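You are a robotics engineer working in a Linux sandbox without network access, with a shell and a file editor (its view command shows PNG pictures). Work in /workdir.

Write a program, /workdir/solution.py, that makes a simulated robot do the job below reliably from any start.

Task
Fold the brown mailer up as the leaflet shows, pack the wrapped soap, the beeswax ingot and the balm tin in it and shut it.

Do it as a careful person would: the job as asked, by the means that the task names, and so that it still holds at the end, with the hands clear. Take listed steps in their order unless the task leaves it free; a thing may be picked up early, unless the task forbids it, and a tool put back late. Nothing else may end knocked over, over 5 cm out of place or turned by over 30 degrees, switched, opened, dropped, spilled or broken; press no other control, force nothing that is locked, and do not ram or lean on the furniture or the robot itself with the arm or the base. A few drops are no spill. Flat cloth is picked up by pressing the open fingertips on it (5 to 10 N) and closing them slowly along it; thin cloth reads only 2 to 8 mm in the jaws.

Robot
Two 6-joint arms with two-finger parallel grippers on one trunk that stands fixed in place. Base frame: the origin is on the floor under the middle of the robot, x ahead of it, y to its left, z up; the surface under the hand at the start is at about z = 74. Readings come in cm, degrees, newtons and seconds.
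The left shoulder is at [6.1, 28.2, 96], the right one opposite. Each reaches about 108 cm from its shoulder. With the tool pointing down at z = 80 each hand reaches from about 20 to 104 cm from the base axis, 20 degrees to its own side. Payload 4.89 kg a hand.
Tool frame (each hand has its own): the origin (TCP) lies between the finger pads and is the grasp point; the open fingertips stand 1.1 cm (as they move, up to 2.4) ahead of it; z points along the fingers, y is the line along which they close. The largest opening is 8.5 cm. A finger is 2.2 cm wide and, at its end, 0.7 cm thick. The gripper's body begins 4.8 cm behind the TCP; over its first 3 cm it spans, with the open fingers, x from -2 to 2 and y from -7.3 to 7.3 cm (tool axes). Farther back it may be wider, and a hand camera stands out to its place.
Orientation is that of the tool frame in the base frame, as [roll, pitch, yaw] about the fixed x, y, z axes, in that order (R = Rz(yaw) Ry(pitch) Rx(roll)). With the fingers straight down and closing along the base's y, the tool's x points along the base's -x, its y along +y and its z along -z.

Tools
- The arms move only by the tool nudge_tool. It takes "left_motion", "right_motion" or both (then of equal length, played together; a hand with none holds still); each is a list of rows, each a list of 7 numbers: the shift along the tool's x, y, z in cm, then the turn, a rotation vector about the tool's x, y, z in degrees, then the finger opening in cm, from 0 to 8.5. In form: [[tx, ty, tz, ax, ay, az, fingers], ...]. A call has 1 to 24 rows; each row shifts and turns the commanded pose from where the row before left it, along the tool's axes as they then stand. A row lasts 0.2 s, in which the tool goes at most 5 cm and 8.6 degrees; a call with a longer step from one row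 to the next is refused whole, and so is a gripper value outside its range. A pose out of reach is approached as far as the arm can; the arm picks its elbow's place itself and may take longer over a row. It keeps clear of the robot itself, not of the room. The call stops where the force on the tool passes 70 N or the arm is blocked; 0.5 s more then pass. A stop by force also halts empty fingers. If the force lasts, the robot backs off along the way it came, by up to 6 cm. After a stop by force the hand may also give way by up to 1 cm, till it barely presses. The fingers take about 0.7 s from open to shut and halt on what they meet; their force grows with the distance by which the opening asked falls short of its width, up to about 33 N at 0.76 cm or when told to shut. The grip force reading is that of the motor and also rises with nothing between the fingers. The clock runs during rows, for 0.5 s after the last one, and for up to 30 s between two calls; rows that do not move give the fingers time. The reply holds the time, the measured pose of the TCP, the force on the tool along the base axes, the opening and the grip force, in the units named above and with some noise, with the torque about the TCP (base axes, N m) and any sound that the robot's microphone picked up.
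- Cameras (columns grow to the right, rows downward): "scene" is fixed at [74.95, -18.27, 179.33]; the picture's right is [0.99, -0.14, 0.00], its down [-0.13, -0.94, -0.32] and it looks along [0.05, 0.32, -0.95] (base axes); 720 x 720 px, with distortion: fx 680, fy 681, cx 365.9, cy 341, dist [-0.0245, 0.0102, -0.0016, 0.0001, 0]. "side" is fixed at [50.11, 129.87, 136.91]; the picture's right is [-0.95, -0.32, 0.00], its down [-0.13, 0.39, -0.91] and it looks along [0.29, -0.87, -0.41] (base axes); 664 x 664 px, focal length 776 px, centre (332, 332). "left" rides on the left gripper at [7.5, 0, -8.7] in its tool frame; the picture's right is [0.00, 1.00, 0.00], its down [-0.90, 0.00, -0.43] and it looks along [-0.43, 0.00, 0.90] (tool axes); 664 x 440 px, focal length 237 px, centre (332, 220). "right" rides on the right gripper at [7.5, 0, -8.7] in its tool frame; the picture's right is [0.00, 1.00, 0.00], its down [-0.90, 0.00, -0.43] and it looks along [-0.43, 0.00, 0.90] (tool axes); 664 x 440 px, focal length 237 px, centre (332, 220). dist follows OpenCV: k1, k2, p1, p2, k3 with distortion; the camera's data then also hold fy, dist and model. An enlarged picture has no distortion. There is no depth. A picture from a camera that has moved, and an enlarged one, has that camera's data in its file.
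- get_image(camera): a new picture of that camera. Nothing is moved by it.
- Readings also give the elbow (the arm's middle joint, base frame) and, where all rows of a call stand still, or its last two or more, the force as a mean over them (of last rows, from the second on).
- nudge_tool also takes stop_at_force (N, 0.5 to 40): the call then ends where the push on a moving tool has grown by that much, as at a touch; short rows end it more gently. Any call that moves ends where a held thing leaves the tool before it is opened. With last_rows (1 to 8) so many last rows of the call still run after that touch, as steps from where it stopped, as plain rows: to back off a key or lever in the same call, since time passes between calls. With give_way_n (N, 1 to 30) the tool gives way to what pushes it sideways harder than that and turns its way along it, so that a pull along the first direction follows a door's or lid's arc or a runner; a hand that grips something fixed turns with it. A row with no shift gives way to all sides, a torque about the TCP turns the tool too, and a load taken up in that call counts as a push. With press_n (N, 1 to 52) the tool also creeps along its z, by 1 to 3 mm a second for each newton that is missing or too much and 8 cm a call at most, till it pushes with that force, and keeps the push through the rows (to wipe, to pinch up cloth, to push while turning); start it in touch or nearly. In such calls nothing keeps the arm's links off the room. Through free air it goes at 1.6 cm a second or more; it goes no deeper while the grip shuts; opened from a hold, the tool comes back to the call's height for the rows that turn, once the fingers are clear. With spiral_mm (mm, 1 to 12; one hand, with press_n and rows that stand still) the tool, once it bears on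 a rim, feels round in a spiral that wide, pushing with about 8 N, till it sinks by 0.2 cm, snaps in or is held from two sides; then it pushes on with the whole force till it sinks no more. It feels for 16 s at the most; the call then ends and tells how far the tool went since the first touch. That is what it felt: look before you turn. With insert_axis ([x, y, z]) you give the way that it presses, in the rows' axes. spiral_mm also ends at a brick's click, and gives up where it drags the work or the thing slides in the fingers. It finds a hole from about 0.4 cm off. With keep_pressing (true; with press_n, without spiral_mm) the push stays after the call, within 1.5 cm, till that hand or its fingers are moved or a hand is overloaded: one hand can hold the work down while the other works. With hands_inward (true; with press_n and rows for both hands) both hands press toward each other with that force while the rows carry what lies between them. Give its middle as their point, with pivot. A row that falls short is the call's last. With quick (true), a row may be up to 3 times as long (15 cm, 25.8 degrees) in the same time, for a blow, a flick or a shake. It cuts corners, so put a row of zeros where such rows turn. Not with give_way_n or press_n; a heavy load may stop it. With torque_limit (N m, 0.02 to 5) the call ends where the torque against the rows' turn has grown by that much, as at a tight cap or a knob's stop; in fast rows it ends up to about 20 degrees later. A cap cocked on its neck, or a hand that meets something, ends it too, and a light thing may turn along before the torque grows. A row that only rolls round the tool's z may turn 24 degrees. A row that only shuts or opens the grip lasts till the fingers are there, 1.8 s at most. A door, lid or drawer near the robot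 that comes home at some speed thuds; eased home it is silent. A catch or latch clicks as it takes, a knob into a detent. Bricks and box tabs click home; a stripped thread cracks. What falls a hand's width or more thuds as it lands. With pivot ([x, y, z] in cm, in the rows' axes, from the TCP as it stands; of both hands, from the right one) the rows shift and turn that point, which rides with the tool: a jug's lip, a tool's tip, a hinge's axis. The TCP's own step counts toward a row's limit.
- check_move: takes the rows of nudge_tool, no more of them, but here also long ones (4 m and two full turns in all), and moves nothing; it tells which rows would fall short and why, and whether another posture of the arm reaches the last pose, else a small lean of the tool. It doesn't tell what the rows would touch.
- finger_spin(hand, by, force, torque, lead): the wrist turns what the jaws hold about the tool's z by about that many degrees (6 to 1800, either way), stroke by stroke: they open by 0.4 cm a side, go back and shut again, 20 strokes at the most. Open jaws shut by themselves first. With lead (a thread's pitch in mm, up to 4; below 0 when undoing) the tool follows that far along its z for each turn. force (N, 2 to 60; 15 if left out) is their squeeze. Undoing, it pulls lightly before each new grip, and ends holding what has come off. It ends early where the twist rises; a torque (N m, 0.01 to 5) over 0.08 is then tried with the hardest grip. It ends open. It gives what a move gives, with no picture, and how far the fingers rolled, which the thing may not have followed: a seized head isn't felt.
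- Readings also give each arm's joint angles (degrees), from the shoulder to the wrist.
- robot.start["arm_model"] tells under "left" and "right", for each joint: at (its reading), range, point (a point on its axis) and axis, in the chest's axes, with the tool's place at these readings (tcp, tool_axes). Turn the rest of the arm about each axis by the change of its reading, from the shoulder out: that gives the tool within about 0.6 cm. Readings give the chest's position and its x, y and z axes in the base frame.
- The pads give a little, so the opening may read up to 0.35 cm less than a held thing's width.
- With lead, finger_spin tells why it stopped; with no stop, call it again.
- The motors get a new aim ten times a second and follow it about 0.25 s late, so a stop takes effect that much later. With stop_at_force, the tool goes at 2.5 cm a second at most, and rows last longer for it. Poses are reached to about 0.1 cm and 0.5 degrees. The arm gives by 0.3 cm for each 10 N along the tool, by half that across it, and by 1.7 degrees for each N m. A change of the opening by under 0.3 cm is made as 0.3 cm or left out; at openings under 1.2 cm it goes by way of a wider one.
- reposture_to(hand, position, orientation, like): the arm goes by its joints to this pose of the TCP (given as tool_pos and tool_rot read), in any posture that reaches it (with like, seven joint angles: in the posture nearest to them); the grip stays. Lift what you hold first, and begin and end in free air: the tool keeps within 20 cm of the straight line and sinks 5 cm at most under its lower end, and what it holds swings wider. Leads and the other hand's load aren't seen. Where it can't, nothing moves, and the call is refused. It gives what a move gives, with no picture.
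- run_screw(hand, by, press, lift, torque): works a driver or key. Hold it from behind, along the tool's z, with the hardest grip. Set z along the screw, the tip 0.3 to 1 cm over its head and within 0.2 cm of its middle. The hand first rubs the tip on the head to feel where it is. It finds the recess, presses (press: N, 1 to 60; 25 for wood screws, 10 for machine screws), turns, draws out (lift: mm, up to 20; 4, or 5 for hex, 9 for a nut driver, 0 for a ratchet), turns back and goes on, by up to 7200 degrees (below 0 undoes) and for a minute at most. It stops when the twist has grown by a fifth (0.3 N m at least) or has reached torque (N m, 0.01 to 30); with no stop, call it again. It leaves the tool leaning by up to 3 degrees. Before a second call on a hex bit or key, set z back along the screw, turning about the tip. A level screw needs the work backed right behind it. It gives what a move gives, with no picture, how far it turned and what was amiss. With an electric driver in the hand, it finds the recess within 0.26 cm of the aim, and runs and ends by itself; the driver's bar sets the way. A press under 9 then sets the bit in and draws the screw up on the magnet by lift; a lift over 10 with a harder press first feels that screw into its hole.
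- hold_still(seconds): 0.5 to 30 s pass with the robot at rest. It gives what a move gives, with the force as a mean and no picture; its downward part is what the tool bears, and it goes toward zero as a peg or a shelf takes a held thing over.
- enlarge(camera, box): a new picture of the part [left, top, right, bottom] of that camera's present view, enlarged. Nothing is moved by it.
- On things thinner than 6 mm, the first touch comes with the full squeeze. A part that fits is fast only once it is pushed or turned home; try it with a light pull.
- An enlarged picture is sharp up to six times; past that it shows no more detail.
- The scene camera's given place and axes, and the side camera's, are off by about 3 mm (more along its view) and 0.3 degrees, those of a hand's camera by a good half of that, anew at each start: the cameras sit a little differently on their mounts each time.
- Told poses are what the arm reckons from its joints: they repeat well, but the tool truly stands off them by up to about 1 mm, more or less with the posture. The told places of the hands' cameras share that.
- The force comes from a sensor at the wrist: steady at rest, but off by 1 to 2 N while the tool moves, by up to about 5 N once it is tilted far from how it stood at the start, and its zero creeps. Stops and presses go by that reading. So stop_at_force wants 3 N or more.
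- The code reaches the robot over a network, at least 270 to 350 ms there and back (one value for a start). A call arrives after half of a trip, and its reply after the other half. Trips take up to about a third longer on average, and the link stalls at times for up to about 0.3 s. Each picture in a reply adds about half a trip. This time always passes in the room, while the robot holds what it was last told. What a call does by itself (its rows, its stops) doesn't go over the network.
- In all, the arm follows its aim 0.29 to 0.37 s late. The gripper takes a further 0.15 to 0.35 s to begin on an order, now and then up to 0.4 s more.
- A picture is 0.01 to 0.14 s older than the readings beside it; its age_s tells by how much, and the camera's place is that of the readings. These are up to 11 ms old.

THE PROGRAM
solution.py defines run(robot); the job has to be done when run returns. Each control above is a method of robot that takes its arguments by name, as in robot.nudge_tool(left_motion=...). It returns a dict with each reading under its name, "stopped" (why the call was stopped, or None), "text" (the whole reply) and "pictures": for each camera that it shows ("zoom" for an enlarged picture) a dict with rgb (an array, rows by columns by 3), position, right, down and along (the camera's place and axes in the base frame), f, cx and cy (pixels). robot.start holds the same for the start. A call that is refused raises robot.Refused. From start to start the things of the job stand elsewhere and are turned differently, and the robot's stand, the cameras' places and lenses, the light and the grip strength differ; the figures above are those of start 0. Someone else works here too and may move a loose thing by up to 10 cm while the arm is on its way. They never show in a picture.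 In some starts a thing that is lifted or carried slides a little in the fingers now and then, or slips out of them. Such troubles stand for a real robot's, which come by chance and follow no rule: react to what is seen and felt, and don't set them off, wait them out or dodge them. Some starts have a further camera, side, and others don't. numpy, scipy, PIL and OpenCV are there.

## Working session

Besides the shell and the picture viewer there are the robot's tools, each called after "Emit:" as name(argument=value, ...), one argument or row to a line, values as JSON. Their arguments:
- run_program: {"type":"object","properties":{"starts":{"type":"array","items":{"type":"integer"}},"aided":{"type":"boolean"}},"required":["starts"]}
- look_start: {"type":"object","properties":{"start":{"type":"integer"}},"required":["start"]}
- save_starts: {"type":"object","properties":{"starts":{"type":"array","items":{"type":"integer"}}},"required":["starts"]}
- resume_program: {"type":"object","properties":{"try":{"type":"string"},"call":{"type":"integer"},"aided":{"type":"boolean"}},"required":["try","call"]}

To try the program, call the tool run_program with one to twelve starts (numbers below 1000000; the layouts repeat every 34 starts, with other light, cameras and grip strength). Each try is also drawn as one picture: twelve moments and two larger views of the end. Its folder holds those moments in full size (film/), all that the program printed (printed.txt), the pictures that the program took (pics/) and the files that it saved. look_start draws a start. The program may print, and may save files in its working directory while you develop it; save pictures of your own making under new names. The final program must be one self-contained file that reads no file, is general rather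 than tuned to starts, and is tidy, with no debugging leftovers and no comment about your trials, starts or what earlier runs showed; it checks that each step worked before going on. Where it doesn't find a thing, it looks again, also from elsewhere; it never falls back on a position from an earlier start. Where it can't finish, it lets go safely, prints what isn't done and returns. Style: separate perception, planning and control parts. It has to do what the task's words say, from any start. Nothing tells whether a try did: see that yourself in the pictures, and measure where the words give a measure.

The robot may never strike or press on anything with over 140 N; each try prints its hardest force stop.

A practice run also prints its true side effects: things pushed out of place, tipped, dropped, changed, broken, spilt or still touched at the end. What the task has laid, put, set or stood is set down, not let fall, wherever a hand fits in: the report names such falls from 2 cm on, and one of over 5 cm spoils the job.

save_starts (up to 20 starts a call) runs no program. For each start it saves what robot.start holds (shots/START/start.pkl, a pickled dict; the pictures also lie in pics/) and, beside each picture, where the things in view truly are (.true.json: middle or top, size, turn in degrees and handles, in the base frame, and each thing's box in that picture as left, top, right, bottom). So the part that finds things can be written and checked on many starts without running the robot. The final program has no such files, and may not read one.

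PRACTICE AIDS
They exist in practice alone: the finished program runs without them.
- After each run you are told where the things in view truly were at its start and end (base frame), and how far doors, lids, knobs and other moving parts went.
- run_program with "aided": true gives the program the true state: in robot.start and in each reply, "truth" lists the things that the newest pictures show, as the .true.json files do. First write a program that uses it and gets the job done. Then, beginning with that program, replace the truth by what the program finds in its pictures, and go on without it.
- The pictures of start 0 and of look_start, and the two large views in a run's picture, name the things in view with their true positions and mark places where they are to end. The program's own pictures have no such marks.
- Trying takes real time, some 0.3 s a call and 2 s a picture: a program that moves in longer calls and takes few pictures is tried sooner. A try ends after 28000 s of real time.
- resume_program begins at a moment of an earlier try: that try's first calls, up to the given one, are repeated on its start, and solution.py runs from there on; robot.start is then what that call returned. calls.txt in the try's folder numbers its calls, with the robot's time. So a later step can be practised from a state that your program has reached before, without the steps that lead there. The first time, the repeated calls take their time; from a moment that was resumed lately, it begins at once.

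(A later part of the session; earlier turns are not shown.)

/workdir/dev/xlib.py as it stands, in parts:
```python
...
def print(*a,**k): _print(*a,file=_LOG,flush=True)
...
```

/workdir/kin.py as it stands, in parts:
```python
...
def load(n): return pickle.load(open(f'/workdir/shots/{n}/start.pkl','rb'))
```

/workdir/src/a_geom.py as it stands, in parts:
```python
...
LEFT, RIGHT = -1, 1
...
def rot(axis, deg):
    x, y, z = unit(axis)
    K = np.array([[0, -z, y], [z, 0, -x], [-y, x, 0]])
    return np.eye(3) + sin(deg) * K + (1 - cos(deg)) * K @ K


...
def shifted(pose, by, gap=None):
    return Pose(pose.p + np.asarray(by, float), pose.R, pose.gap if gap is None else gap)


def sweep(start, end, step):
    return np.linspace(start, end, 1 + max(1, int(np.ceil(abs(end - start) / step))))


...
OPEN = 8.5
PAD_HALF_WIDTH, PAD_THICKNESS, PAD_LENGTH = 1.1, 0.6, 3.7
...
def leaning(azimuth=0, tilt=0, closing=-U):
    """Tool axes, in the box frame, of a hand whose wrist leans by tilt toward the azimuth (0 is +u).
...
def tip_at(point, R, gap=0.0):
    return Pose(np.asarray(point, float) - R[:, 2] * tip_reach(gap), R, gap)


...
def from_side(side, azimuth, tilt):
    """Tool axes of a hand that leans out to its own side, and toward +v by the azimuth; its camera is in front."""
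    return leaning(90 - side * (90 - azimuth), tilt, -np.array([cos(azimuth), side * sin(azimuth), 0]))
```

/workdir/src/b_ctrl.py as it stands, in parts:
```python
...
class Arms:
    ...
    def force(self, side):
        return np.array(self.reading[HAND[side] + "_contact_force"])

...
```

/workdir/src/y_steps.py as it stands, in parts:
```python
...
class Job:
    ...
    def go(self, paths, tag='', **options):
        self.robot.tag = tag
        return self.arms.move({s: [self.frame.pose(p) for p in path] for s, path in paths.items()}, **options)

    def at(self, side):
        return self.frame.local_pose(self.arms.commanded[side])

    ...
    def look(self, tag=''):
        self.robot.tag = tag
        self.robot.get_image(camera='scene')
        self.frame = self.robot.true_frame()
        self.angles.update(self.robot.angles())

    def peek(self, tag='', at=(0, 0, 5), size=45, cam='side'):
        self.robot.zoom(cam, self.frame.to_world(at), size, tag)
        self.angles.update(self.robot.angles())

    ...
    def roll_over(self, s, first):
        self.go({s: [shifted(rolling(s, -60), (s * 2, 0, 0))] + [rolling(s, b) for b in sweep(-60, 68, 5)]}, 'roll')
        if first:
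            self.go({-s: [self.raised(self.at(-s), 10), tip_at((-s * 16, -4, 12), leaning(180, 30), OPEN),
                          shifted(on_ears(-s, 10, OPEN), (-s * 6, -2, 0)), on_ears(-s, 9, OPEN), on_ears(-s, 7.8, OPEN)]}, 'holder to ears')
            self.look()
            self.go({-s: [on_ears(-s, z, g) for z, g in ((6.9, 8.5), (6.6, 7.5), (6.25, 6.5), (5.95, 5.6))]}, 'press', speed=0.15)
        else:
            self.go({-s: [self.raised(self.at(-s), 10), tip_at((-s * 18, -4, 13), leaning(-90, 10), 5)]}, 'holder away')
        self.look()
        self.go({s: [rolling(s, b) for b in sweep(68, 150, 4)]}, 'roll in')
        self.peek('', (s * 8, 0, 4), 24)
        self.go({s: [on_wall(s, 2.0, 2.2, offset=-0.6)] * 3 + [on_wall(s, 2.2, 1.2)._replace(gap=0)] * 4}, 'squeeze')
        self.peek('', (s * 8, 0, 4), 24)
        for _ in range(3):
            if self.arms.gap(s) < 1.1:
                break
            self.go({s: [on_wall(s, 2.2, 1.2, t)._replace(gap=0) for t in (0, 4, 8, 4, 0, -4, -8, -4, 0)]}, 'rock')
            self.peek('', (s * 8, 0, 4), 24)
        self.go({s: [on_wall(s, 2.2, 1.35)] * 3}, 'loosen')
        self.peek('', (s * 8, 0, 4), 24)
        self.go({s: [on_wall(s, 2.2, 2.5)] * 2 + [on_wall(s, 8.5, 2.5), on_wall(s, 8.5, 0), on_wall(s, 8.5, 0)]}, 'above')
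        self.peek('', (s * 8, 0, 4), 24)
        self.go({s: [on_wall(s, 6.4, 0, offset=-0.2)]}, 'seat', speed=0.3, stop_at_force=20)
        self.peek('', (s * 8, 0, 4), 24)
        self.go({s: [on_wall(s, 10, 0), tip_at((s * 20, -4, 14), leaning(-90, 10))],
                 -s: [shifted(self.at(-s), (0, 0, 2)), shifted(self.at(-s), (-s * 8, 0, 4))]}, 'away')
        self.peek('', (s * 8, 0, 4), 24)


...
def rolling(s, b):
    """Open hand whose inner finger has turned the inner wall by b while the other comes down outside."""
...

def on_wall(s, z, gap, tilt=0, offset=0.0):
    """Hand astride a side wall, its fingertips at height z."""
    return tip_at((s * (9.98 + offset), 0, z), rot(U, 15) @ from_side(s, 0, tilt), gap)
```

View /workdir/pics/m.png

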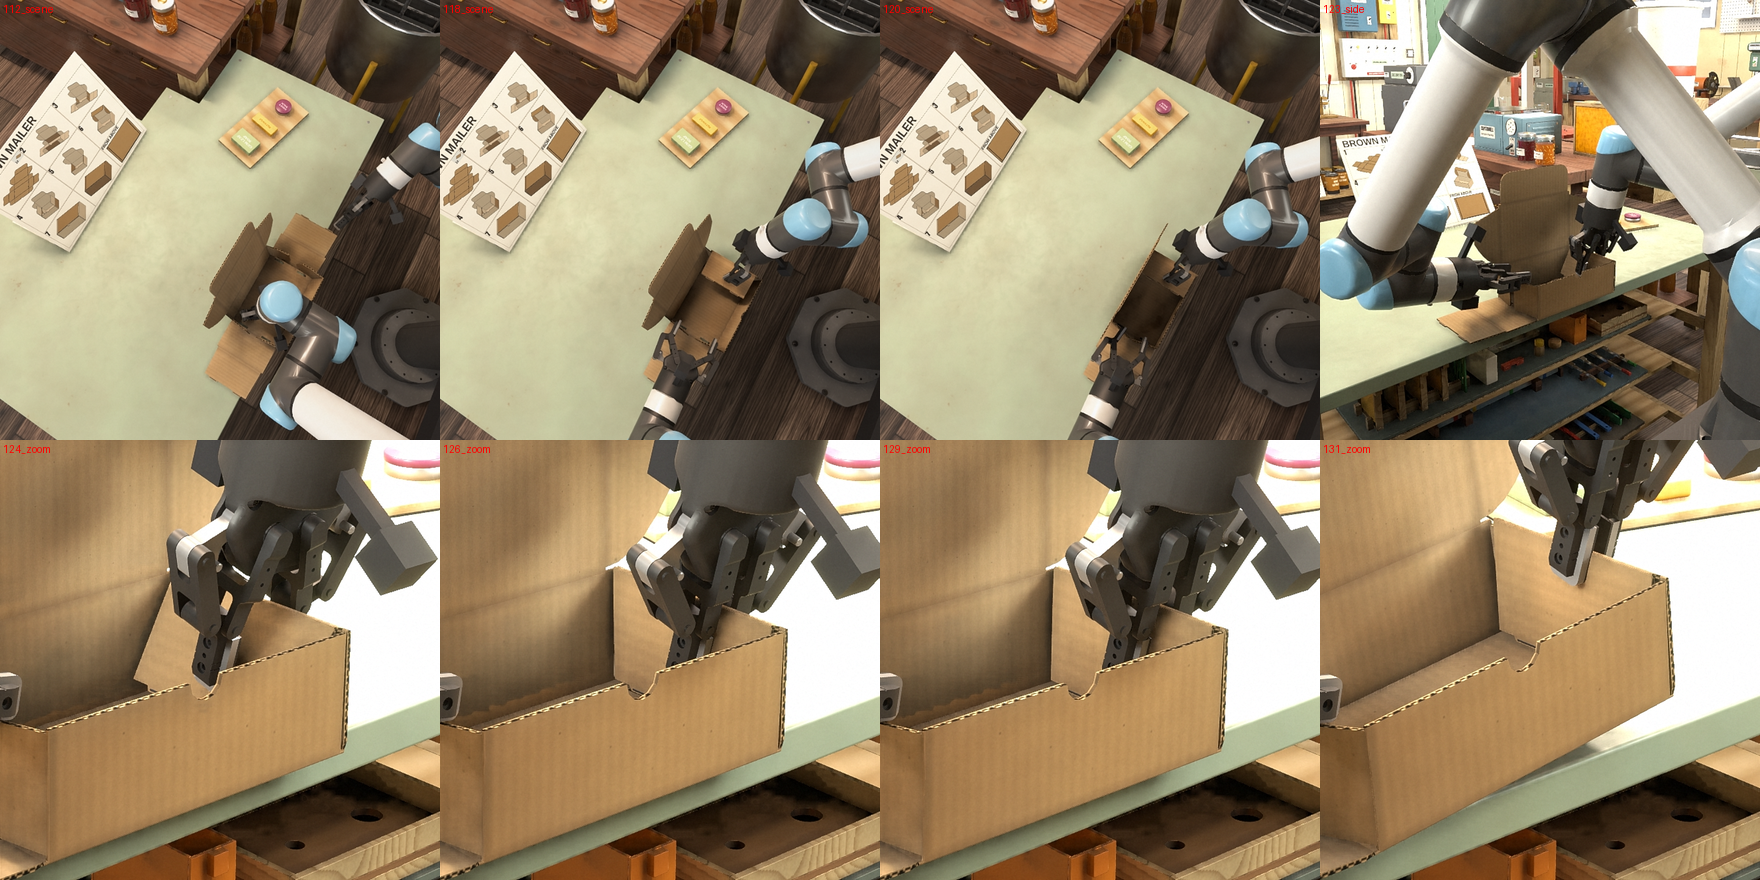

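```bash
cd /workdir; cat > src/e19.py <<'EOF'
def main(j):
    r=j.robot; j.look('resume'); s=RIGHT
    j.arms.commanded[s]=j.arms.commanded[s]._replace(gap=0)
    for z in (1.9,1.6,1.3,1.0):
        j.go({s:[on_wall(s,z,1.0)._replace(gap=0)]},'down',speed=.15,stop_at_force=40); j.peek('', (s*8,0,4),24)
        if np.linalg.norm(j.arms.force(s))>45: break
    j.go({s:[j.at(s)._replace(gap=1.4)]*4},'loose'); j.peek('', (s*8,0,4),24)
    j.go({s:[on_wall(s,2.5,1.4)]+[on_wall(s,2.5,4)]*4},'open'); j.peek('', (s*8,0,4),24)
    j.go({s: [on_wall(s, 8.5, 4), on_wall(s, 8.5, 0), on_wall(s, 8.5, 0)]}, 'above')
    j.go({s: [on_wall(s, 6.4, 0, offset=-0.2)]}, 'seat', speed=0.3, stop_at_force=20)
    j.peek('', (s * 8, 0, 4), 24)
    j.go({s: [on_wall(s, 10, 0), tip_at((s * 20, -4, 14), leaning(-90, 10))],
                 -s: [shifted(j.at(-s), (0, 0, 2)), shifted(j.at(-s), (-s * 8, 0, 4))]}, 'away')
    j.peek('', (s * 8, 0, 4), 24)
    j.look()
EOF
./mk e19
```

```text
(no output)
```

Emit:
resume_program(
  try="029_start33",
  call=98,
  aided=true,
)

```text
start 33: the program ran to its end; ended at 273 s after 20 calls; force stops 0; side effects: none; picture: runs/030_start33/film.png
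truly, at the start (base frame, cm): brown mailer middle [73.3, 28.8, 74.1], turned -97.0 degrees; wrapped soap middle [89.6, -13.8, 75.8], turned -15.0 degrees; brown mailer inside top [73.7, 28.8, 74.3], turned -97.0 degrees; beeswax ingot middle [87.5, -21.7, 75.7], turned -15.0 degrees; balm tin middle [85.5, -29.7, 75.7], turned -15.0 degrees; brown mailer front wall middle [63.6, 30.0, 74.1], turned to 0.0 degrees (shut 90.0, open 0.0); brown mailer right front ear middle [62.2, 17.2, 74.1], turned to -0.0 degrees (shut 90.0, open 0.0); brown mailer right outer wall middle [71.7, 15.2, 74.1], turned to 0.0 degrees (shut 90.0, open 0.0); brown mailer right wall top middle [71.3, 11.5, 74.1], turned to 0.0 degrees (shut 90.0, open 0.0); brown mailer back wall middle [83.0, 27.7, 74.1], turned to -0.0 degrees (shut 90.0, open 0.0); brown mailer right inner wall middle [70.8, 7.8, 74.1], turned to 0.0 degrees (shut 90.0, open 0.0); brown mailer left front ear middle [65.2, 42.8, 74.1], turned to -0.0 degrees (shut 90.0, open 0.0); brown mailer right back ear middle [81.4, 14.9, 74.1], turned to 0.0 degrees (shut 90.0, open 0.0); brown mailer left outer wall middle [74.9, 42.5, 74.1], turned to 0.0 degrees (shut 90.0, open 0.0); brown mailer left wall top middle [75.3, 46.2, 74.1], turned to 0.0 degrees (shut 90.0, open 0.0); brown mailer left back ear middle [84.4, 40.5, 74.1], turned to 0.0 degrees (shut 90.0, open 0.0)
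truly, at the end (base frame, cm): brown mailer middle [61.6, 22.2, 74.1], turned -91.0 degrees; wrapped soap middle [89.6, -13.8, 75.8], turned -15.0 degrees; brown mailer inside top [62.0, 22.2, 74.3], turned -91.0 degrees; beeswax ingot middle [87.5, -21.7, 75.7], turned -15.0 degrees; balm tin middle [85.5, -29.7, 75.7], turned -15.0 degrees; brown mailer left inner wall middle [62.0, 43.3, 74.3], turned to -0.0 degrees (shut 90.0, open 0.0); brown mailer left wall top middle [61.9, 39.7, 74.2], turned to 0.0 degrees (shut 90.0, open 0.0); brown mailer left lid wing middle [70.6, 33.8, 87.1], turned to 0.0 degrees (shut 90.0, open 0.0); brown mailer left front ear middle [57.6, 33.2, 77.8], turned to 70.1 degrees (shut 90.0, open 0.0); brown mailer left back ear middle [66.1, 33.1, 77.9], turned to 69.8 degrees (shut 90.0, open 0.0); brown mailer right wall top middle [61.3, 7.7, 79.9], turned to 41.3 degrees (shut 90.0, open 0.0); brown mailer left outer wall middle [61.8, 35.9, 74.2], turned to 0.7 degrees (shut 90.0, open 0.0); brown mailer right inner wall middle [61.4, 10.9, 81.4], turned to 65.7 degrees (shut 90.0, open 0.0); brown mailer right front ear middle [57.4, 12.0, 77.8], turned to 84.2 degrees (shut 90.0, open 0.0); brown mailer right lid wing middle [70.2, 10.3, 87.1], turned to 0.0 degrees (shut 90.0, open 0.0); brown mailer right outer wall middle [61.4, 9.8, 76.9], turned to 52.4 degrees (shut 90.0, open 0.0)
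truly, parts that move: brown mailer front wall turns from 90 (shut) to 0 (open) degrees: 0 at the start, 0 to 90.5 on the way, 89 at the end; brown mailer right front ear turns from 90 (shut) to 0 (open) degrees: -0 at the start, -0 to 108 on the way, 84.2 at the end; brown mailer right outer wall turns from 90 (shut) to 0 (open) degrees: 0 at the start, 0 to 94.4 on the way, 52.4 at the end; brown mailer right wall top turns from 90 (shut) to 0 (open) degrees: 0 at the start, 0 to 70.6 on the way, 41.3 at the end; brown mailer back wall turns from 90 (shut) to 0 (open) degrees: -0 at the start, -0 to 73.3 on the way, 73.3 at the end; brown mailer right inner wall turns from 90 (shut) to 0 (open) degrees: 0 at the start, 0 to 110.9 on the way, 65.7 at the end; brown mailer left front ear turns from 90 (shut) to 0 (open) degrees: -0 at the start, -0 to 84.6 on the way, 70.1 at the end; brown mailer right back ear turns from 90 (shut) to 0 (open) degrees: 0 at the start, 0 to 106.9 on the way, 87.1 at the end
```

```bash
cd /workdir; ./lg 030 +1 255 | sed 's/LOOK [a-z]* //; s/ L\(top\|inner\|outer\)=[-0-9.]*//g' | head -30
```

```text
/workdir/runs/030_start33
[1] resume ([61.5, 22.5, 74.2], -91.0, 0) Rinner=110.9 Router=90.0 Rtop=69.1 Rfear=89.6 Rbear=89.6 Lfear=77.1 Lbear=76.5
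[2] down t=252.9 | l [-9.3 -0.13 7.35] F[ 0.4 -0.9 5.5] g5.43/0 p-30 | r [10.06 -0.03 2.06] F[-0.9 0.8 3.1] g0.92/30 p38
[3] ([61.5, 22.5, 74.1], -91.0, 0) Rinner=110.7 Router=90.0 Rtop=69.4 Rfear=89.6 Rbear=89.6 Lfear=76.1 Lbear=75.6
[4] ([61.5, 22.5, 74.1], -91.0, 0) Rinner=110.7 Router=90.0 Rtop=69.4 Rfear=89.6 Rbear=89.6 Lfear=76.0 Lbear=75.5
[5] down t=255.1 | l [-9.31 -0.12 7.35] F[-0.1 -0.9 4.5] g5.43/0 p-30 | r [10.06 -0.04 2.05] F[ 1.8 -2.8 11.6] g0.92/30 p38
[6] ([61.5, 22.5, 74.1], -91.0, 0) Rinner=110.6 Router=90.0 Rtop=69.5 Rfear=89.6 Rbear=89.6 Lfear=75.9 Lbear=75.5
[7] down t=256.9 | l [-9.3 -0.14 7.36] F[-0.1 -0.9 4.7] g5.43/0 p-30 | r [10.05 -0.03 2.05] F[ 3. -3.1 16.6] g0.92/30 p38
[8] ([61.5, 22.5, 74.1], -91.0, 0) Rinner=110.5 Router=90.1 Rtop=69.5 Rfear=89.7 Rbear=89.7 Lfear=75.9 Lbear=75.5
[9] down t=258.7 | l [-9.3 -0.13 7.36] F[ 0.1 -0.7 4.7] g5.43/0 p-30 | r [10.05 -0.03 2.04] F[ 3.5 -4.5 20. ] g0.92/30 p38
[10] ([61.5, 22.5, 74.1], -91.0, 0) Rinner=110.5 Router=90.1 Rtop=69.6 Rfear=89.7 Rbear=89.7 Lfear=75.9 Lbear=75.6
[11] loose t=262.4 | l [-9.31 -0.13 7.35] F[ 0. -1.4 5.7] g5.43/0 p-30 | r [10.03 -0.04 2.05] F[-1.9 -0.5 -0.4] g1.43/0 p38
[12] ([61.5, 22.5, 74.2], -91.0, 0) Rinner=108.1 Router=89.8 Rtop=68.6 Rfear=89.6 Rbear=89.6 Lfear=75.8 Lbear=75.6 front=89.0
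[13] open t=264.8 | l [-9.29 -0.11 7.35] F[ 0.6 -1.4 5.8] g5.43/0 p-30 | r [ 9.99 -0.08 2.63] F[-1. 0.2 0.7] g4.03/0 p38
[14] ([61.6, 22.4, 74.1], -91.0, 0) Router=88.6 Rinner=96.9 Rtop=62.7 Rfear=89.5 Rbear=89.5 Lfear=75.0 Lbear=74.9
[15] above t=267.6 | l [-9.3 -0.1 7.32] F[ 0.6 -0.1 4.8] g5.49/0 p-30 | r [10.06 -0.06 8.58] F[ 0.1 -1.1 0.6] g0.0/20 p38
[16] seat t=270.1 | r [ 9.84 -0.07 7.29] F[ 2.4 -2.6 15.4] g0.0/20 p38
[17] ([61.6, 22.2, 74.1], -91.0, 0) Rinner=73.1 Lfear=70.2 Lbear=69.9 Rtop=45.7 Rfear=87.4 Router=52.3 Rbear=87.1
[18] away t=272.3 | l [-17.34 -0.07 11.19] F[ 0.4 0.5 -0.2] g5.49/0 p-36 | r [20.06 -4.11 14.12] F[-0.2 -0.2 0.1] g0.0/21 p32
[19] ([61.6, 22.2, 74.1], -91.0, 0) Lfear=70.1 Lbear=69.8 Rtop=41.3 Rinner=65.7 Rfear=84.2 Router=52.4
[20] ([61.6, 22.2, 74.1], -91.0, 0) Lfear=70.1 Lbear=69.8 Rtop=41.3 Rinner=65.7 Rfear=84.2 Router=52.4
```

```bash
cd /workdir; python3 - <<'EOF'
p='src/y_steps.py'; s=open(p).read()
a=s.index("def on_wall(")
s=s[:a]+'''def on_wall(s, z, gap, tilt=0, offset=0.0):
    """Hand astride a side wall, its fingertips at height z before it is tilted about the middle of its pads."""
    upright, R = (rot(U, 15) @ from_side(s, 0, t) for t in (0, tilt))
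    return tip_at([s * (9.98 + offset), 0, z] + (R - upright)[:, 2] * PAD_LENGTH / 2, R, gap)
'''
open(p,'w').write(s)
EOF
cat > src/e19.py <<'EOF'
def main(j):
    r=j.robot; j.look('resume'); s=RIGHT
    j.arms.commanded[s]=j.arms.commanded[s]._replace(gap=0)
    for t in (-6,-12,-18,-24):
        j.go({s:[on_wall(s,1.9,1.0,t)._replace(gap=0)]},'pry',turn=2); j.peek('', (s*8,0,4),24)
    j.go({s:[j.at(s)._replace(gap=3.2)]*4},'loose'); j.peek('', (s*8,0,4),24)
    j.go({s:[on_wall(s,2.5,4)]*4},'open'); j.peek('', (s*8,0,4),24)
    j.go({s: [on_wall(s, 8.5, 4), on_wall(s, 8.5, 0), on_wall(s, 8.5, 0)]}, 'above')
    j.go({s: [on_wall(s, 6.4, 0, offset=-0.2)]}, 'seat', speed=0.3, stop_at_force=20)
    j.peek('', (s * 8, 0, 4), 24)
    j.go({s: [on_wall(s, 10, 0), tip_at((s * 20, -4, 14), leaning(-90, 10))],
                 -s: [shifted(j.at(-s), (0, 0, 2)), shifted(j.at(-s), (-s * 8, 0, 4))]}, 'away')
    j.peek('', (s * 8, 0, 4), 24)
    j.look()
EOF
./mk e19
```

```text
(no output)
```

Emit:
resume_program(
  try="029_start33",
  call=98,
  aided=true,
)

```text
start 33: the program ran to its end; ended at 273 s after 20 calls; force stops 0; side effects: none; picture: runs/031_start33/film.png
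truly, at the start (base frame, cm): brown mailer middle [73.3, 28.8, 74.1], turned -97.0 degrees; wrapped soap middle [89.6, -13.8, 75.8], turned -15.0 degrees; brown mailer inside top [73.7, 28.8, 74.3], turned -97.0 degrees; beeswax ingot middle [87.5, -21.7, 75.7], turned -15.0 degrees; balm tin middle [85.5, -29.7, 75.7], turned -15.0 degrees; brown mailer front wall middle [63.6, 30.0, 74.1], turned to 0.0 degrees (shut 90.0, open 0.0); brown mailer right front ear middle [62.2, 17.2, 74.1], turned to -0.0 degrees (shut 90.0, open 0.0); brown mailer right outer wall middle [71.7, 15.2, 74.1], turned to 0.0 degrees (shut 90.0, open 0.0); brown mailer right wall top middle [71.3, 11.5, 74.1], turned to 0.0 degrees (shut 90.0, open 0.0); brown mailer back wall middle [83.0, 27.7, 74.1], turned to -0.0 degrees (shut 90.0, open 0.0); brown mailer right inner wall middle [70.8, 7.8, 74.1], turned to 0.0 degrees (shut 90.0, open 0.0); brown mailer left front ear middle [65.2, 42.8, 74.1], turned to -0.0 degrees (shut 90.0, open 0.0); brown mailer right back ear middle [81.4, 14.9, 74.1], turned to 0.0 degrees (shut 90.0, open 0.0); brown mailer left outer wall middle [74.9, 42.5, 74.1], turned to 0.0 degrees (shut 90.0, open 0.0); brown mailer left wall top middle [75.3, 46.2, 74.1], turned to 0.0 degrees (shut 90.0, open 0.0); brown mailer left back ear middle [84.4, 40.5, 74.1], turned to 0.0 degrees (shut 90.0, open 0.0)
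truly, at the end (base frame, cm): brown mailer middle [61.6, 22.6, 74.1], turned -91.0 degrees; wrapped soap middle [89.6, -13.8, 75.8], turned -15.0 degrees; brown mailer inside top [62.0, 22.5, 74.3], turned -91.0 degrees; beeswax ingot middle [87.5, -21.7, 75.7], turned -15.0 degrees; balm tin middle [85.5, -29.7, 75.7], turned -15.0 degrees; brown mailer left lid wing middle [68.4, 34.1, 87.3], turned to 0.0 degrees (shut 90.0, open 0.0); brown mailer left inner wall middle [62.1, 43.7, 74.3], turned to -0.0 degrees (shut 90.0, open 0.0); brown mailer left wall top middle [62.0, 40.0, 74.2], turned to 0.0 degrees (shut 90.0, open 0.0); brown mailer left front ear middle [58.2, 33.3, 77.5], turned to 76.1 degrees (shut 90.0, open 0.0); brown mailer left back ear middle [65.5, 33.1, 77.5], turned to 75.9 degrees (shut 90.0, open 0.0); brown mailer left outer wall middle [61.9, 36.3, 74.2], turned to 0.7 degrees (shut 90.0, open 0.0); brown mailer right lid wing middle [67.8, 10.6, 87.3], turned to 0.0 degrees (shut 90.0, open 0.0); brown mailer right wall top middle [61.3, 12.5, 81.0], turned to 79.8 degrees (shut 90.0, open 0.0); brown mailer right front ear middle [57.7, 12.6, 77.5], turned to 89.6 degrees (shut 90.0, open 0.0); brown mailer right outer wall middle [61.3, 12.2, 77.6], turned to 89.7 degrees (shut 90.0, open 0.0); brown mailer right inner wall middle [61.3, 12.9, 77.7], turned to 99.5 degrees (shut 90.0, open 0.0)
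truly, parts that move: brown mailer front wall turns from 90 (shut) to 0 (open) degrees: 0 at the start, 0 to 89.1 on the way, 89.1 at the end; brown mailer right front ear turns from 90 (shut) to 0 (open) degrees: -0 at the start, -0 to 90 on the way, 89.6 at the end; brown mailer right outer wall turns from 90 (shut) to 0 (open) degrees: 0 at the start, 0 to 90.4 on the way, 89.7 at the end; brown mailer right wall top turns from 90 (shut) to 0 (open) degrees: 0 at the start, 0 to 79.9 on the way, 79.8 at the end; brown mailer back wall turns from 90 (shut) to 0 (open) degrees: -0 at the start, -0 to -0 on the way, -0 at the end; brown mailer right inner wall turns from 90 (shut) to 0 (open) degrees: 0 at the start, 0 to 110.9 on the way, 99.5 at the end; brown mailer left front ear turns from 90 (shut) to 0 (open) degrees: -0 at the start, -0 to 78.1 on the way, 76.1 at the end; brown mailer right back ear turns from 90 (shut) to 0 (open) degrees: 0 at the start, 0 to 90 on the way, 90 at the end
```

```bash
cd /workdir; ./lg 031 +1 255 | sed 's/LOOK [a-z]* //; s/ L\(top\|inner\|outer\)=[-0-9.]*//g' | head -30
```

```text
/workdir/runs/031_start33
[1] resume ([61.5, 22.5, 74.2], -91.0, 0) Rinner=110.9 Router=90.0 Rtop=69.1 Rfear=89.6 Rbear=89.6 Lfear=77.1 Lbear=76.5
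[2] pry t=252.2 | l [-9.31 -0.11 7.34] F[ 0.2 -0.5 5. ] g5.43/0 p-30 | r [10.09 0. 2.22] F[ 0.2 -2.4 6.1] g1.09/29 p39
[3] ([61.5, 22.5, 74.2], -91.0, 1) Rinner=109.4 Router=90.4 Rtop=70.6 Rfear=90.0 Rbear=90.0 Lfear=77.0 Lbear=76.5 front=89.0
[4] ([61.5, 22.5, 74.2], -91.0, 1) Rinner=109.3 Router=90.4 Rtop=70.8 Rfear=90.0 Rbear=90.0 Lfear=77.0 Lbear=76.5 front=89.0
[5] pry t=254.6 | l [-9.33 -0.12 7.34] F[-0.5 -0.8 4.7] g5.43/0 p-30 | r [10.2 -0.01 2.36] F[ 2.5 -4.5 7.5] g1.48/28 p40
[6] ([61.5, 22.5, 74.3], -91.0, 1) Rinner=108.2 Router=90.4 Rtop=71.9 Rfear=90.0 Rbear=90.0 Lfear=77.6 Lbear=77.2 front=89.0
[7] pry t=256.6 | l [-9.31 -0.12 7.34] F[-0.3 -0.8 4.6] g5.43/0 p-30 | r [10.4 -0.07 2.41] F[ 2.4 -2.9 8. ] g2.04/26 p42
[8] ([61.5, 22.5, 74.3], -91.0, 1) Rinner=107.1 Router=90.4 Rtop=73.0 Rfear=90.0 Rbear=90.0 Lfear=78.1 Lbear=77.5 front=89.0
[9] pry t=258.6 | l [-9.29 -0.12 7.34] F[-0.1 -0.6 4.9] g5.43/0 p-30 | r [10.56 -0.08 2.45] F[ 1.5 -3.9 8. ] g2.6/24 p43
[10] ([61.6, 22.5, 74.3], -91.0, 1) Rinner=106.5 Router=90.4 Rtop=73.6 Rfear=90.0 Rbear=90.0 Lfear=77.8 Lbear=77.7 front=89.0
[11] loose t=260.9 | l [-9.3 -0.11 7.34] F[ 0.2 -0.8 5.3] g5.43/0 p-30 | r [10.72 -0.05 2.23] F[ 0.7 -1.3 2. ] g3.25/1 p43
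[12] ([61.6, 22.6, 74.1], -91.0, 0) Rinner=106.7 Router=90.3 Rtop=72.4 Rfear=90.0 Rbear=90.0 Lfear=76.2 Lbear=76.3 front=89.1
[13] open t=264.4 | l [-9.3 -0.1 7.34] F[ 0.6 -0.6 5.2] g5.43/0 p-30 | r [10.05 -0.12 2.56] F[ 0.2 -1.1 0.5] g4.03/0 p38
[14] ([61.6, 22.6, 74.1], -91.0, 0) Rinner=106.9 Router=89.8 Rtop=72.2 Rfear=89.6 Rbear=89.6 Lfear=76.2 Lbear=76.2
[15] above t=267.2 | l [-9.3 -0.1 7.34] F[ 0. -1. 5.3] g5.43/0 p-30 | r [10.07 -0.07 8.6 ] F[-0.5 -0.6 0.1] g0.0/22 p38
[16] seat t=269.8 | l [-9.3 -0.11 7.35] F[-0.4 -0. 4.3] g5.43/0 p-30 | r [ 9.83 -0.08 7.33] F[ 2.7 -2.7 15.3] g0.0/20 p38 ['heard: click, click']
[17] ([61.6, 22.6, 74.1], -91.0, 0) Rtop=79.9 Lfear=76.2 Lbear=76.0 Rinner=99.4 Router=90.4 Rfear=90.0 Rbear=90.0
[18] away t=272.2 | l [-17.38 -0.07 11.24] F[ 0.7 0.2 -0.5] g5.49/0 p-36 | r [20.04 -4.11 14.12] F[-0.4 -0.3 0.3] g0.0/21 p32
[19] ([61.6, 22.6, 74.1], -91.0, 0) Lfear=76.1 Lbear=75.9 Rtop=79.8 Rfear=89.6 Router=89.7 Rinner=99.5
[20] ([61.6, 22.6, 74.1], -91.0, 0) Lfear=76.1 Lbear=75.9 Rtop=79.8 Rfear=89.6 Router=89.7 Rinner=99.5
```

```bash
cd /workdir; python3 - <<'EOF'
p='src/y_steps.py'; s=open(p).read()
a=s.index("        self.go({s: [on_wall(s, 2.2, 1.35)] * 3}, 'loosen')"); b=s.index("        self.go({s: [on_wall(s, 10, 0), tip_at")
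s=s[:a]+'''        self.go({s: [on_wall(s, 1.7, 1.0, t)._replace(gap=0) for t in sweep(0, -22, 3)]}, 'pry')
        self.peek('', (s * 8, 0, 4), 24)
        self.go({s: [self.at(s)._replace(gap=3.4)] * 3 + [on_wall(s, 2.5, 4), on_wall(s, 8.5, 4)]}, 'loose')
        self.go({s: [on_wall(s, 8.5, 0)] * 2}, 'above')
        self.peek('', (s * 8, 0, 4), 24)
        self.go({s: [on_wall(s, 5.4, 0, offset=-0.3)]}, 'seat', speed=0.3, stop_at_force=28)
        self.peek('', (s * 8, 0, 4), 24)
'''+s[b:]
s=s.replace("sweep(-60, 68, 5)","sweep(-60, 63, 5)").replace("sweep(68, 150, 4)","sweep(63, 150, 4)")
open(p,'w').write(s)
EOF
./mk e18
```

```text
(no output)
```

Emit:
resume_program(
  try="026_start33",
  call=84,
  aided=true,
)

```text
start 33: the program ran to its end; ended at 329 s after 53 calls; force stops 0; side effects: order box left inner is still touched; order box left side is still touched; picture: runs/032_start33/film.png
truly, at the start (base frame, cm): brown mailer middle [73.3, 28.8, 74.1], turned -97.0 degrees; wrapped soap middle [89.6, -13.8, 75.8], turned -15.0 degrees; brown mailer inside top [73.7, 28.8, 74.3], turned -97.0 degrees; beeswax ingot middle [87.5, -21.7, 75.7], turned -15.0 degrees; balm tin middle [85.5, -29.7, 75.7], turned -15.0 degrees; brown mailer front wall middle [63.6, 30.0, 74.1], turned to 0.0 degrees (shut 90.0, open 0.0); brown mailer right front ear middle [62.2, 17.2, 74.1], turned to -0.0 degrees (shut 90.0, open 0.0); brown mailer right outer wall middle [71.7, 15.2, 74.1], turned to 0.0 degrees (shut 90.0, open 0.0); brown mailer right wall top middle [71.3, 11.5, 74.1], turned to 0.0 degrees (shut 90.0, open 0.0); brown mailer back wall middle [83.0, 27.7, 74.1], turned to -0.0 degrees (shut 90.0, open 0.0);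 brown mailer right inner wall middle [70.8, 7.8, 74.1], turned to 0.0 degrees (shut 90.0, open 0.0); brown mailer left front ear middle [65.2, 42.8, 74.1], turned to -0.0 degrees (shut 90.0, open 0.0); brown mailer right back ear middle [81.4, 14.9, 74.1], turned to 0.0 degrees (shut 90.0, open 0.0); brown mailer left outer wall middle [74.9, 42.5, 74.1], turned to 0.0 degrees (shut 90.0, open 0.0); brown mailer left wall top middle [75.3, 46.2, 74.1], turned to 0.0 degrees (shut 90.0, open 0.0); brown mailer left back ear middle [84.4, 40.5, 74.1], turned to 0.0 degrees (shut 90.0, open 0.0)
truly, at the end (base frame, cm): brown mailer middle [61.8, 22.7, 74.1], turned -92.0 degrees; wrapped soap middle [89.6, -13.8, 75.8], turned -15.0 degrees; brown mailer inside top [62.2, 22.7, 74.3], turned -92.0 degrees; beeswax ingot middle [87.5, -21.7, 75.7], turned -15.0 degrees; balm tin middle [85.5, -29.7, 75.7], turned -15.0 degrees; brown mailer left inner wall middle [62.1, 31.7, 78.1], turned to 116.1 degrees (shut 90.0, open 0.0); brown mailer left outer wall middle [62.1, 33.1, 77.6], turned to 89.8 degrees (shut 90.0, open 0.0); brown mailer left wall top middle [62.1, 32.8, 81.2], turned to 49.5 degrees (shut 90.0, open 0.0); brown mailer left front ear middle [58.2, 32.9, 77.8], turned to 89.6 degrees (shut 90.0, open 0.0); brown mailer left back ear middle [66.1, 32.6, 77.8], turned to 89.6 degrees (shut 90.0, open 0.0); brown mailer right inner wall middle [61.5, 10.9, 81.5], turned to 62.0 degrees (shut 90.0, open 0.0); brown mailer right wall top middle [61.4, 7.9, 79.6], turned to 41.0 degrees (shut 90.0, open 0.0); brown mailer front wall middle [55.0, 23.0, 77.5], turned to 82.4 degrees (shut 90.0, open 0.0); brown mailer back wall middle [68.7, 22.5, 77.5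], turned to 82.3 degrees (shut 90.0, open 0.0); brown mailer left lid wing middle [70.3, 34.2, 87.2], turned to 0.0 degrees (shut 90.0, open 0.0); brown mailer right front ear middle [57.5, 12.6, 77.8], turned to 83.8 degrees (shut 90.0, open 0.0)
truly, parts that move: brown mailer front wall turns from 90 (shut) to 0 (open) degrees: 0 at the start, 0 to 90.7 on the way, 82.4 at the end; brown mailer right front ear turns from 90 (shut) to 0 (open) degrees: -0 at the start, -0 to 107.5 on the way, 83.8 at the end; brown mailer right outer wall turns from 90 (shut) to 0 (open) degrees: 0 at the start, 0 to 94.3 on the way, 49.1 at the end; brown mailer right wall top turns from 90 (shut) to 0 (open) degrees: 0 at the start, 0 to 72.3 on the way, 41 at the end; brown mailer back wall turns from 90 (shut) to 0 (open) degrees: -0 at the start, -0 to 82.4 on the way, 82.3 at the end; brown mailer right inner wall turns from 90 (shut) to 0 (open) degrees: 0 at the start, 0 to 110.2 on the way, 62 at the end; brown mailer left front ear turns from 90 (shut) to 0 (open) degrees: -0 at the start, -0 to 106.7 on the way, 89.6 at the end; brown mailer right back ear turns from 90 (shut) to 0 (open) degrees: 0 at the start, 0 to 106.1 on the way, 82.3 at the end
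FAIL a pose was out of reach
```

```bash
cd /workdir; ./lg 032 +1 235 | sed 's/LOOK [a-z]* //; s/ [LR][fb]ear=[-0-9.]*//g; s/stopped in row.*measured one/SLIP/' | head -70
```

```text
/workdir/runs/032_start33
[1] resume ([61.3, 21.9, 74.1], -91.0, 0) front=76.0 back=72.9 Rinner=1.3 Rtop=1.3 Router=42.9
[2] roll t=225.3 | l [-3.56 0.11 0.18] F[-1.2 -5.7 42.1] g7.56/21 p3 | r [10.51 0.39 9.64] F[2.5 0.1 1.9] g8.57/0 p30
[3] t=227.2 | l [-3.56 0.12 0.18] F[-1.6 -5.5 42.2] g7.56/22 p3 | r [9.11 0.31 8.07] F[2. 0.8 2.9] g8.57/0 p32
[4] holder to ears t=228.5 SLIP | l [-3.6 -0.05 6.94] F[-0.7 -0.3 0.3] g6.97/0 p3
[5] t=234.2 | l [-9.34 0.05 8.72] F[ 0.3 0.1 -0.5] g8.37/0 p-28
[6] ([61.4, 22.3, 74.1], -91.0, 0) Rtop=54.5 Rinner=11.0 Router=92.8
[7] press t=238.8 | l [-9.45 0.1 7.2 ] F[ 0.3 0.7 12. ] g5.6/0 p-30
[8] ([61.4, 22.3, 74.1], -91.0, 0) Rtop=58.9 Rinner=10.1 Router=90.3
[9] roll in t=245.4 SLIP | l [-9.42 0.05 7.32] F[-0.2 -0.4 4.6] g5.57/0 p-30 | r [8.82 0. 2.78] F[0.5 0.3 1.2] g3.53/1 p38
[10] t=246.6 | l [-9.43 0.06 7.39] F[-0.2 0.1 5.9] g5.49/0 p-30 | r [8.73 0.03 2.76] F[ 1.4 -1.5 3. ] g3.56/2 p39
[11] ([61.4, 22.3, 74.1], -91.0, 0) Rinner=78.6 Router=90.3 Rtop=71.1 front=89.5
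[12] ([61.4, 22.3, 74.1], -91.0, 0) Rinner=78.5 Router=90.3 Rtop=71.1 front=89.5
[13] squeeze t=250.4 | l [-9.47 0.07 7.4 ] F[-1.3 -0. 6.5] g5.49/0 p-30 | r [10.06 0.04 2.21] F[ 1.9 -0.7 0.1] g0.92/30 p38
[14] ([61.4, 22.3, 74.2], -91.0, 0) Rinner=110.2 Router=90.0 Rtop=69.9 front=89.4
[15] pry t=253.8 | l [-9.47 0.07 7.39] F[-0.2 0.7 6.8] g5.49/0 p-30 | r [10.5 -0.03 2.18] F[ 5.4 -4.2 8.5] g2.52/25 p42
[16] ([61.4, 22.5, 74.2], -91.0, 0) Rinner=107.8 Router=90.4 Rtop=72.3 Louter=0.7 front=89.4
[17] loose t=257.2 | l [-9.44 0.08 7.35] F[-0.2 0.4 6. ] g5.49/0 p-30 | r [9.93 0.01 8.52] F[ 0.3 -0.3 0.4] g4.03/0 p38
[18] above t=259.4 | l [-9.45 0.06 7.35] F[-0.3 -0.2 6.6] g5.49/0 p-30 | r [10. -0.09 8.52] F[-0.2 -0.1 0.7] g0.0/21 p38
[19] ([61.5, 22.1, 74.2], -91.0, 0) Rinner=64.1 Rtop=42.3 Louter=0.7 Router=52.9
[20] seat t=263.0 TOUCH | l [-9.5 0.08 7.34] F[-0.5 -1.4 4.7] g5.49/0 p-30 | r [9.72 0.01 7.3 ] F[ 0.5 -0.9 3.8] g0.0/21 p38
[21] ([61.5, 22.1, 74.1], -91.0, 0) Rinner=76.3 Rtop=42.5 Router=53.1 Louter=0.7
[22] away t=265.2 | l [-17.52 0.1 11.28] F[ 0. -0.4 -1. ] g5.49/0 p-36 | r [20.01 -4.03 13.93] F[-0.3 -0. 0.2] g0.0/22 p32
[23] ([61.5, 22.1, 74.1], -91.0, 0) Rtop=41.7 Rinner=62.9 Router=52.6
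[24] ([61.5, 22.1, 74.1], -91.0, 0) Rtop=41.7 Rinner=62.9 Router=52.6
[25] out t=269.4 | l [-26.08 -6.03 12.36] F[0.8 0.3 0. ] g0.0/24 p-43
[26] to hold t=272.4 | r [ 2.96 -0.05 1.4 ] F[-0.5 -0.5 0.4] g5.99/0 p38
[27] hold t=275.3 | r [ 2.95 -0.01 0.16] F[ 6. -8.4 32.5] g6.36/12 p38
[28] ([61.5, 22.1, 74.1], -91.0, 0) front=82.0 back=79.3 Router=49.2 Rinner=62.8 Rtop=41.6
[29] under strip t=279.0 | l [-22.89 -6.52 -1.87] F[0.7 0.4 0.2] g0.0/24 p-47 | r [ 2.91 -0. 0.16] F[ 6.7 -8.4 32.8] g6.36/13 p38
[30] lift strip t=283.4 | l [-10.88 -6.02 12.79] F[-1.5 -4. -2.4] g0.0/24 p-21 | r [2.81 0.26 0.12] F[ 1. -1.6 31.1] g6.36/12 p39
[31] strip up ([61.8, 22.3, 74.1], -93.0, 0) front=76.8 Linner=3.5 back=73.6 Router=49.1 Ltop=4.4 Rinner=62.8 Rtop=41.6 Louter=87.0
[32] ease strip t=286.5 | l [-22.88 -5.9 8.39] F[0.6 0.7 1.2] g0.0/24 p-43 | r [2.81 0.26 0.12] F[ 2. -2. 31.4] g6.36/12 p39
[33] strip free ([61.8, 22.3, 74.1], -93.0, 0) front=76.8 back=73.6 Router=49.1 Linner=1.3 Rinner=62.8 Rtop=41.6 Ltop=1.3
[34] roll t=292.7 | l [-10.99 0.41 10.38] F[-1.7 0.3 1.5] g8.57/0 p-16 | r [2.95 0.06 0.11] F[ 1.6 -1.3 31.1] g6.36/13 p39
[35] t=294.8 | l [-9.2 0.35 8.46] F[-1.2 0.9 1.9] g8.51/0 p-12 | r [2.95 0.06 0.12] F[ 1.4 -1.3 31.1] g6.36/12 p39
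[36] holder away t=296.1 SLIP | r [ 3.14 -0.23 6.93] F[-0.4 -0.5 -0.2] g5.88/0 p38
[37] t=298.4 | r [18.05 -4. 12.95] F[-0.2 -0.6 0.4] g5.21/0 p33
[38] ([61.8, 22.2, 74.1], -93.0, 0) Ltop=49.9 Linner=11.8 Louter=93.3 Rinner=62.6 Rtop=41.5 front=76.6 back=73.6
[39] roll in t=305.4 | l [-8.42 0.19 4.79] F[ 9.6 -2.4 36. ] g4.09/17 p-4
[40] ([61.9, 22.1, 74.1], -93.0, 0) Ltop=23.2 Linner=106.8 Louter=89.4 Rinner=62.4 Rtop=41.3 front=76.4 back=74.3
[41] squeeze t=308.8 | l [-9.64 0.28 4.31] F[12.3 1.8 36.7] g3.75/26 p-5
[42] ([62.1, 23.2, 74.1], -92.0, 0) Linner=109.4 Ltop=27.8 Louter=89.4 front=77.0 Rtop=41.3 Rinner=62.3 back=75.9
[43] rock t=313.0 | l [-9.87 0.27 3.93] F[ 5.6 2.1 26.9] g3.36/27 p-5
[44] ([62.1, 23.2, 74.1], -93.0, 0) Linner=110.8 Ltop=34.4 Louter=89.4 front=78.3 Rtop=41.3 Rinner=62.3 back=77.9
[45] rock t=316.2 | l [-10.09 0.24 3.52] F[ 0.4 3.7 17.3] g2.88/25 p-5
[46] ([62.0, 23.2, 74.1], -93.0, 0) Linner=112.3 Ltop=40.7 Louter=89.4 Rtop=41.3 Rinner=62.3 front=79.5 back=79.4
[47] rock t=320.2 | l [-10.14 0.12 3.01] F[-1.8 2.3 8. ] g1.93/21 p-5
[48] ([61.8, 22.8, 74.1], -93.0, 0) Linner=115.6 Louter=89.7 Ltop=51.4 Rinner=62.3 Rtop=41.2 front=81.2 back=81.2
[49] pry t=324.0 | l [-10.6 0. 2.58] F[-1.8 -0.3 8.1] g2.35/26 p5
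[50] ([61.8, 22.3, 74.2], -92.0, 0) Linner=119.8 Louter=90.4 Ltop=59.8 Rinner=62.1 Rtop=41.1 front=82.4 back=82.4
[51] loose t=327.9 | l [-10.52 -0.07 2.74] F[0.5 0.8 1.9] g3.39/0 p4 ["left hand out of reach, approached as far as the arm can: row 1 (row 1: the arm can't take that pose from this posture; short by 0.0 cm and 3.0 degrees)"]
FAIL a pose was out of reach clock: 327.9
left_tool_pos: [61.63, 32.01, 78.89]
left_tool_rot: [162.1, 15.1, 177.8]
left_contact_force: [0.8, -0.5, 1.9]
left_ft_torque: [-0.01, 0.12, 0.04]
left_finger_gap: 3.39
left_gripper_force: 0.4
left_joint angles: [4.4, 30.3, 0.0, 120.0, 164.8, 108.5, 2.2]
left_elbow: [27.31, 39.69, 132.72]
left hand out of reach, approached as far as the arm can: row 1 (row 1: the arm can't take that pose from this posture; short by 0.0 cm and 3.0 degrees)
right_tool_pos: [56.61, 4.5, 89.05]
right_tool_rot: [179.9, 10.1, 177.2]
right_contact_force: [-0.4, -0.7, 0.2]
right_ft_torque: [0.07, -0.07, 0.0]
right_finger_gap: 5.21
right_gripper_force: 0.1
right_joint angles: [33.4, 30.4, 0.0, 92.3, 130.9, 95.9, 35.8]
right_elbow: [23.6, -29.58, 132.61]
```

```bash
cd /workdir; cat > src/e20.py <<'EOF'
def main(j):
    r=j.robot; j.look('resume'); s=RIGHT
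    j.arms.commanded[s]=j.arms.commanded[s]._replace(gap=OPEN)
    b0=63
    for b1 in (72,80,88,96,104,112,120,130):
        j.go({s:[rolling(s,b) for b in sweep(b0,b1,4)]},f'push {b1}'); b0=b1
        j.peek('', (s*9,-3,6),12)
    j.look()
EOF
./mk e20; python3 - <<'EOF'
import json,glob
d=json.load(open(glob.glob('/workdir/shots/33/pics/*scene.true.json')[0]))
d=d if isinstance(d,list) else d.get('things',d)
for t in d:
    if 'right' in t['name'] or 'front wall' in t['name']: print({k:v for k,v in t.items() if k not in('box',)})
EOF
```

```text
{'name': 'brown mailer front wall', 'centre': [63.6, 30.0, 74.1], 'moves': 'turns', 'axis': [0.12, 0.99, 0.0], 'pivot': [66.9, 29.6, 74.1], 'now': 0.0, 'shut_open': [90.0, 0.0]}
{'name': 'brown mailer right front ear', 'centre': [62.2, 17.2, 74.1], 'handles': [[62.3, 14.8, 74.1]], 'moves': 'turns', 'axis': [-0.99, 0.12, 0.0], 'pivot': [62.3, 20.1, 74.1], 'now': -0.0, 'shut_open': [90.0, 0.0]}
{'name': 'brown mailer right outer wall', 'centre': [71.7, 15.2, 74.1], 'moves': 'turns', 'axis': [-0.99, 0.12, 0.0], 'pivot': [72.1, 18.6, 74.1], 'now': 0.0, 'shut_open': [90.0, 0.0]}
{'name': 'brown mailer right wall top', 'centre': [71.3, 11.5, 74.1], 'moves': 'turns', 'axis': [-0.99, 0.12, 0.0], 'pivot': [71.3, 11.8, 74.1], 'now': 0.0, 'shut_open': [90.0, 0.0]}
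{'name': 'brown mailer right inner wall', 'centre': [70.8, 7.8, 74.1], 'handles': [[70.5, 5.3, 74.1]], 'moves': 'turns', 'axis': [-0.99, 0.12, 0.0], 'pivot': [71.2, 11.2, 74.1], 'now': 0.0, 'shut_open': [90.0, 0.0]}
{'name': 'brown mailer right back ear', 'centre': [81.4, 14.9, 74.1], 'handles': [[80.7, 12.7, 74.1]], 'moves': 'turns', 'axis': [-0.99, 0.12, 0.0], 'pivot': [81.9, 17.8, 74.1], 'now': 0.0, 'shut_open': [90.0, 0.0]}
```

Emit:
resume_program(
  try="032_start33",
  call=92,
  aided=true,
)

```text
start 33: the program ran to its end; ended at 258 s after 19 calls; force stops 0; side effects: order box left front ear is still touched; order box left back ear is still touched; order box right inner is still touched; picture: runs/033_start33/film.png
truly, at the start (base frame, cm): brown mailer middle [73.3, 28.8, 74.1], turned -97.0 degrees; wrapped soap middle [89.6, -13.8, 75.8], turned -15.0 degrees; brown mailer inside top [73.7, 28.8, 74.3], turned -97.0 degrees; beeswax ingot middle [87.5, -21.7, 75.7], turned -15.0 degrees; balm tin middle [85.5, -29.7, 75.7], turned -15.0 degrees; brown mailer front wall middle [63.6, 30.0, 74.1], turned to 0.0 degrees (shut 90.0, open 0.0); brown mailer right front ear middle [62.2, 17.2, 74.1], turned to -0.0 degrees (shut 90.0, open 0.0); brown mailer right outer wall middle [71.7, 15.2, 74.1], turned to 0.0 degrees (shut 90.0, open 0.0); brown mailer right wall top middle [71.3, 11.5, 74.1], turned to 0.0 degrees (shut 90.0, open 0.0); brown mailer back wall middle [83.0, 27.7, 74.1], turned to -0.0 degrees (shut 90.0, open 0.0); brown mailer right inner wall middle [70.8, 7.8, 74.1], turned to 0.0 degrees (shut 90.0, open 0.0); brown mailer left front ear middle [65.2, 42.8, 74.1], turned to -0.0 degrees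 (shut 90.0, open 0.0); brown mailer right back ear middle [81.4, 14.9, 74.1], turned to 0.0 degrees (shut 90.0, open 0.0); brown mailer left outer wall middle [74.9, 42.5, 74.1], turned to 0.0 degrees (shut 90.0, open 0.0); brown mailer left wall top middle [75.3, 46.2, 74.1], turned to 0.0 degrees (shut 90.0, open 0.0); brown mailer left back ear middle [84.4, 40.5, 74.1], turned to 0.0 degrees (shut 90.0, open 0.0)
truly, at the end (base frame, cm): brown mailer middle [61.4, 22.3, 74.1], turned -91.0 degrees; wrapped soap middle [89.6, -13.8, 75.8], turned -15.0 degrees; brown mailer inside top [61.8, 22.3, 74.3], turned -91.0 degrees; beeswax ingot middle [87.5, -21.7, 75.7], turned -15.0 degrees; balm tin middle [85.5, -29.7, 75.7], turned -15.0 degrees; brown mailer right inner wall middle [61.3, 15.2, 79.1], turned to 54.0 degrees (shut 90.0, open 0.0); brown mailer right wall top middle [61.2, 12.2, 81.0], turned to 75.5 degrees (shut 90.0, open 0.0); brown mailer right outer wall middle [61.2, 11.9, 77.6], turned to 88.9 degrees (shut 90.0, open 0.0); brown mailer right front ear middle [57.8, 12.4, 77.4], turned to 89.5 degrees (shut 90.0, open 0.0); brown mailer right back ear middle [64.7, 12.3, 77.4], turned to 89.5 degrees (shut 90.0, open 0.0); brown mailer left front ear middle [58.0, 32.9, 77.4], turned to 79.3 degrees (shut 90.0, open 0.0); brown mailer left back ear middle [65.1, 32.8, 77.4], turned to 78.4 degrees (shut 90.0, open 0.0); brown mailer left outer wall middle [61.6, 36.1, 74.1], turned to 0.0 degrees (shut 90.0, open 0.0); brown mailer left lid wing middle [67.8, 34.0, 87.3], turned to 0.0 degrees (shut 90.0, open 0.0); brown mailer left wall top middle [61.6, 39.8, 74.2], turned to 0.0 degrees (shut 90.0, open 0.0); brown mailer right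 lid wing middle [67.5, 10.5, 87.3], turned to 0.0 degrees (shut 90.0, open 0.0)
truly, parts that move: brown mailer front wall turns from 90 (shut) to 0 (open) degrees: 0 at the start, 0 to 76 on the way, 76 at the end; brown mailer right front ear turns from 90 (shut) to 0 (open) degrees: -0 at the start, -0 to 107.5 on the way, 89.5 at the end; brown mailer right outer wall turns from 90 (shut) to 0 (open) degrees: 0 at the start, 0 to 94.3 on the way, 88.9 at the end; brown mailer right wall top turns from 90 (shut) to 0 (open) degrees: 0 at the start, 0 to 75.5 on the way, 75.5 at the end; brown mailer back wall turns from 90 (shut) to 0 (open) degrees: -0 at the start, -0 to 73.1 on the way, 73.1 at the end; brown mailer right inner wall turns from 90 (shut) to 0 (open) degrees: 0 at the start, 0 to 54 on the way, 54 at the end; brown mailer left front ear turns from 90 (shut) to 0 (open) degrees: -0 at the start, -0 to 84.6 on the way, 79.3 at the end; brown mailer right back ear turns from 90 (shut) to 0 (open) degrees: 0 at the start, 0 to 106.1 on the way, 89.5 at the end
```

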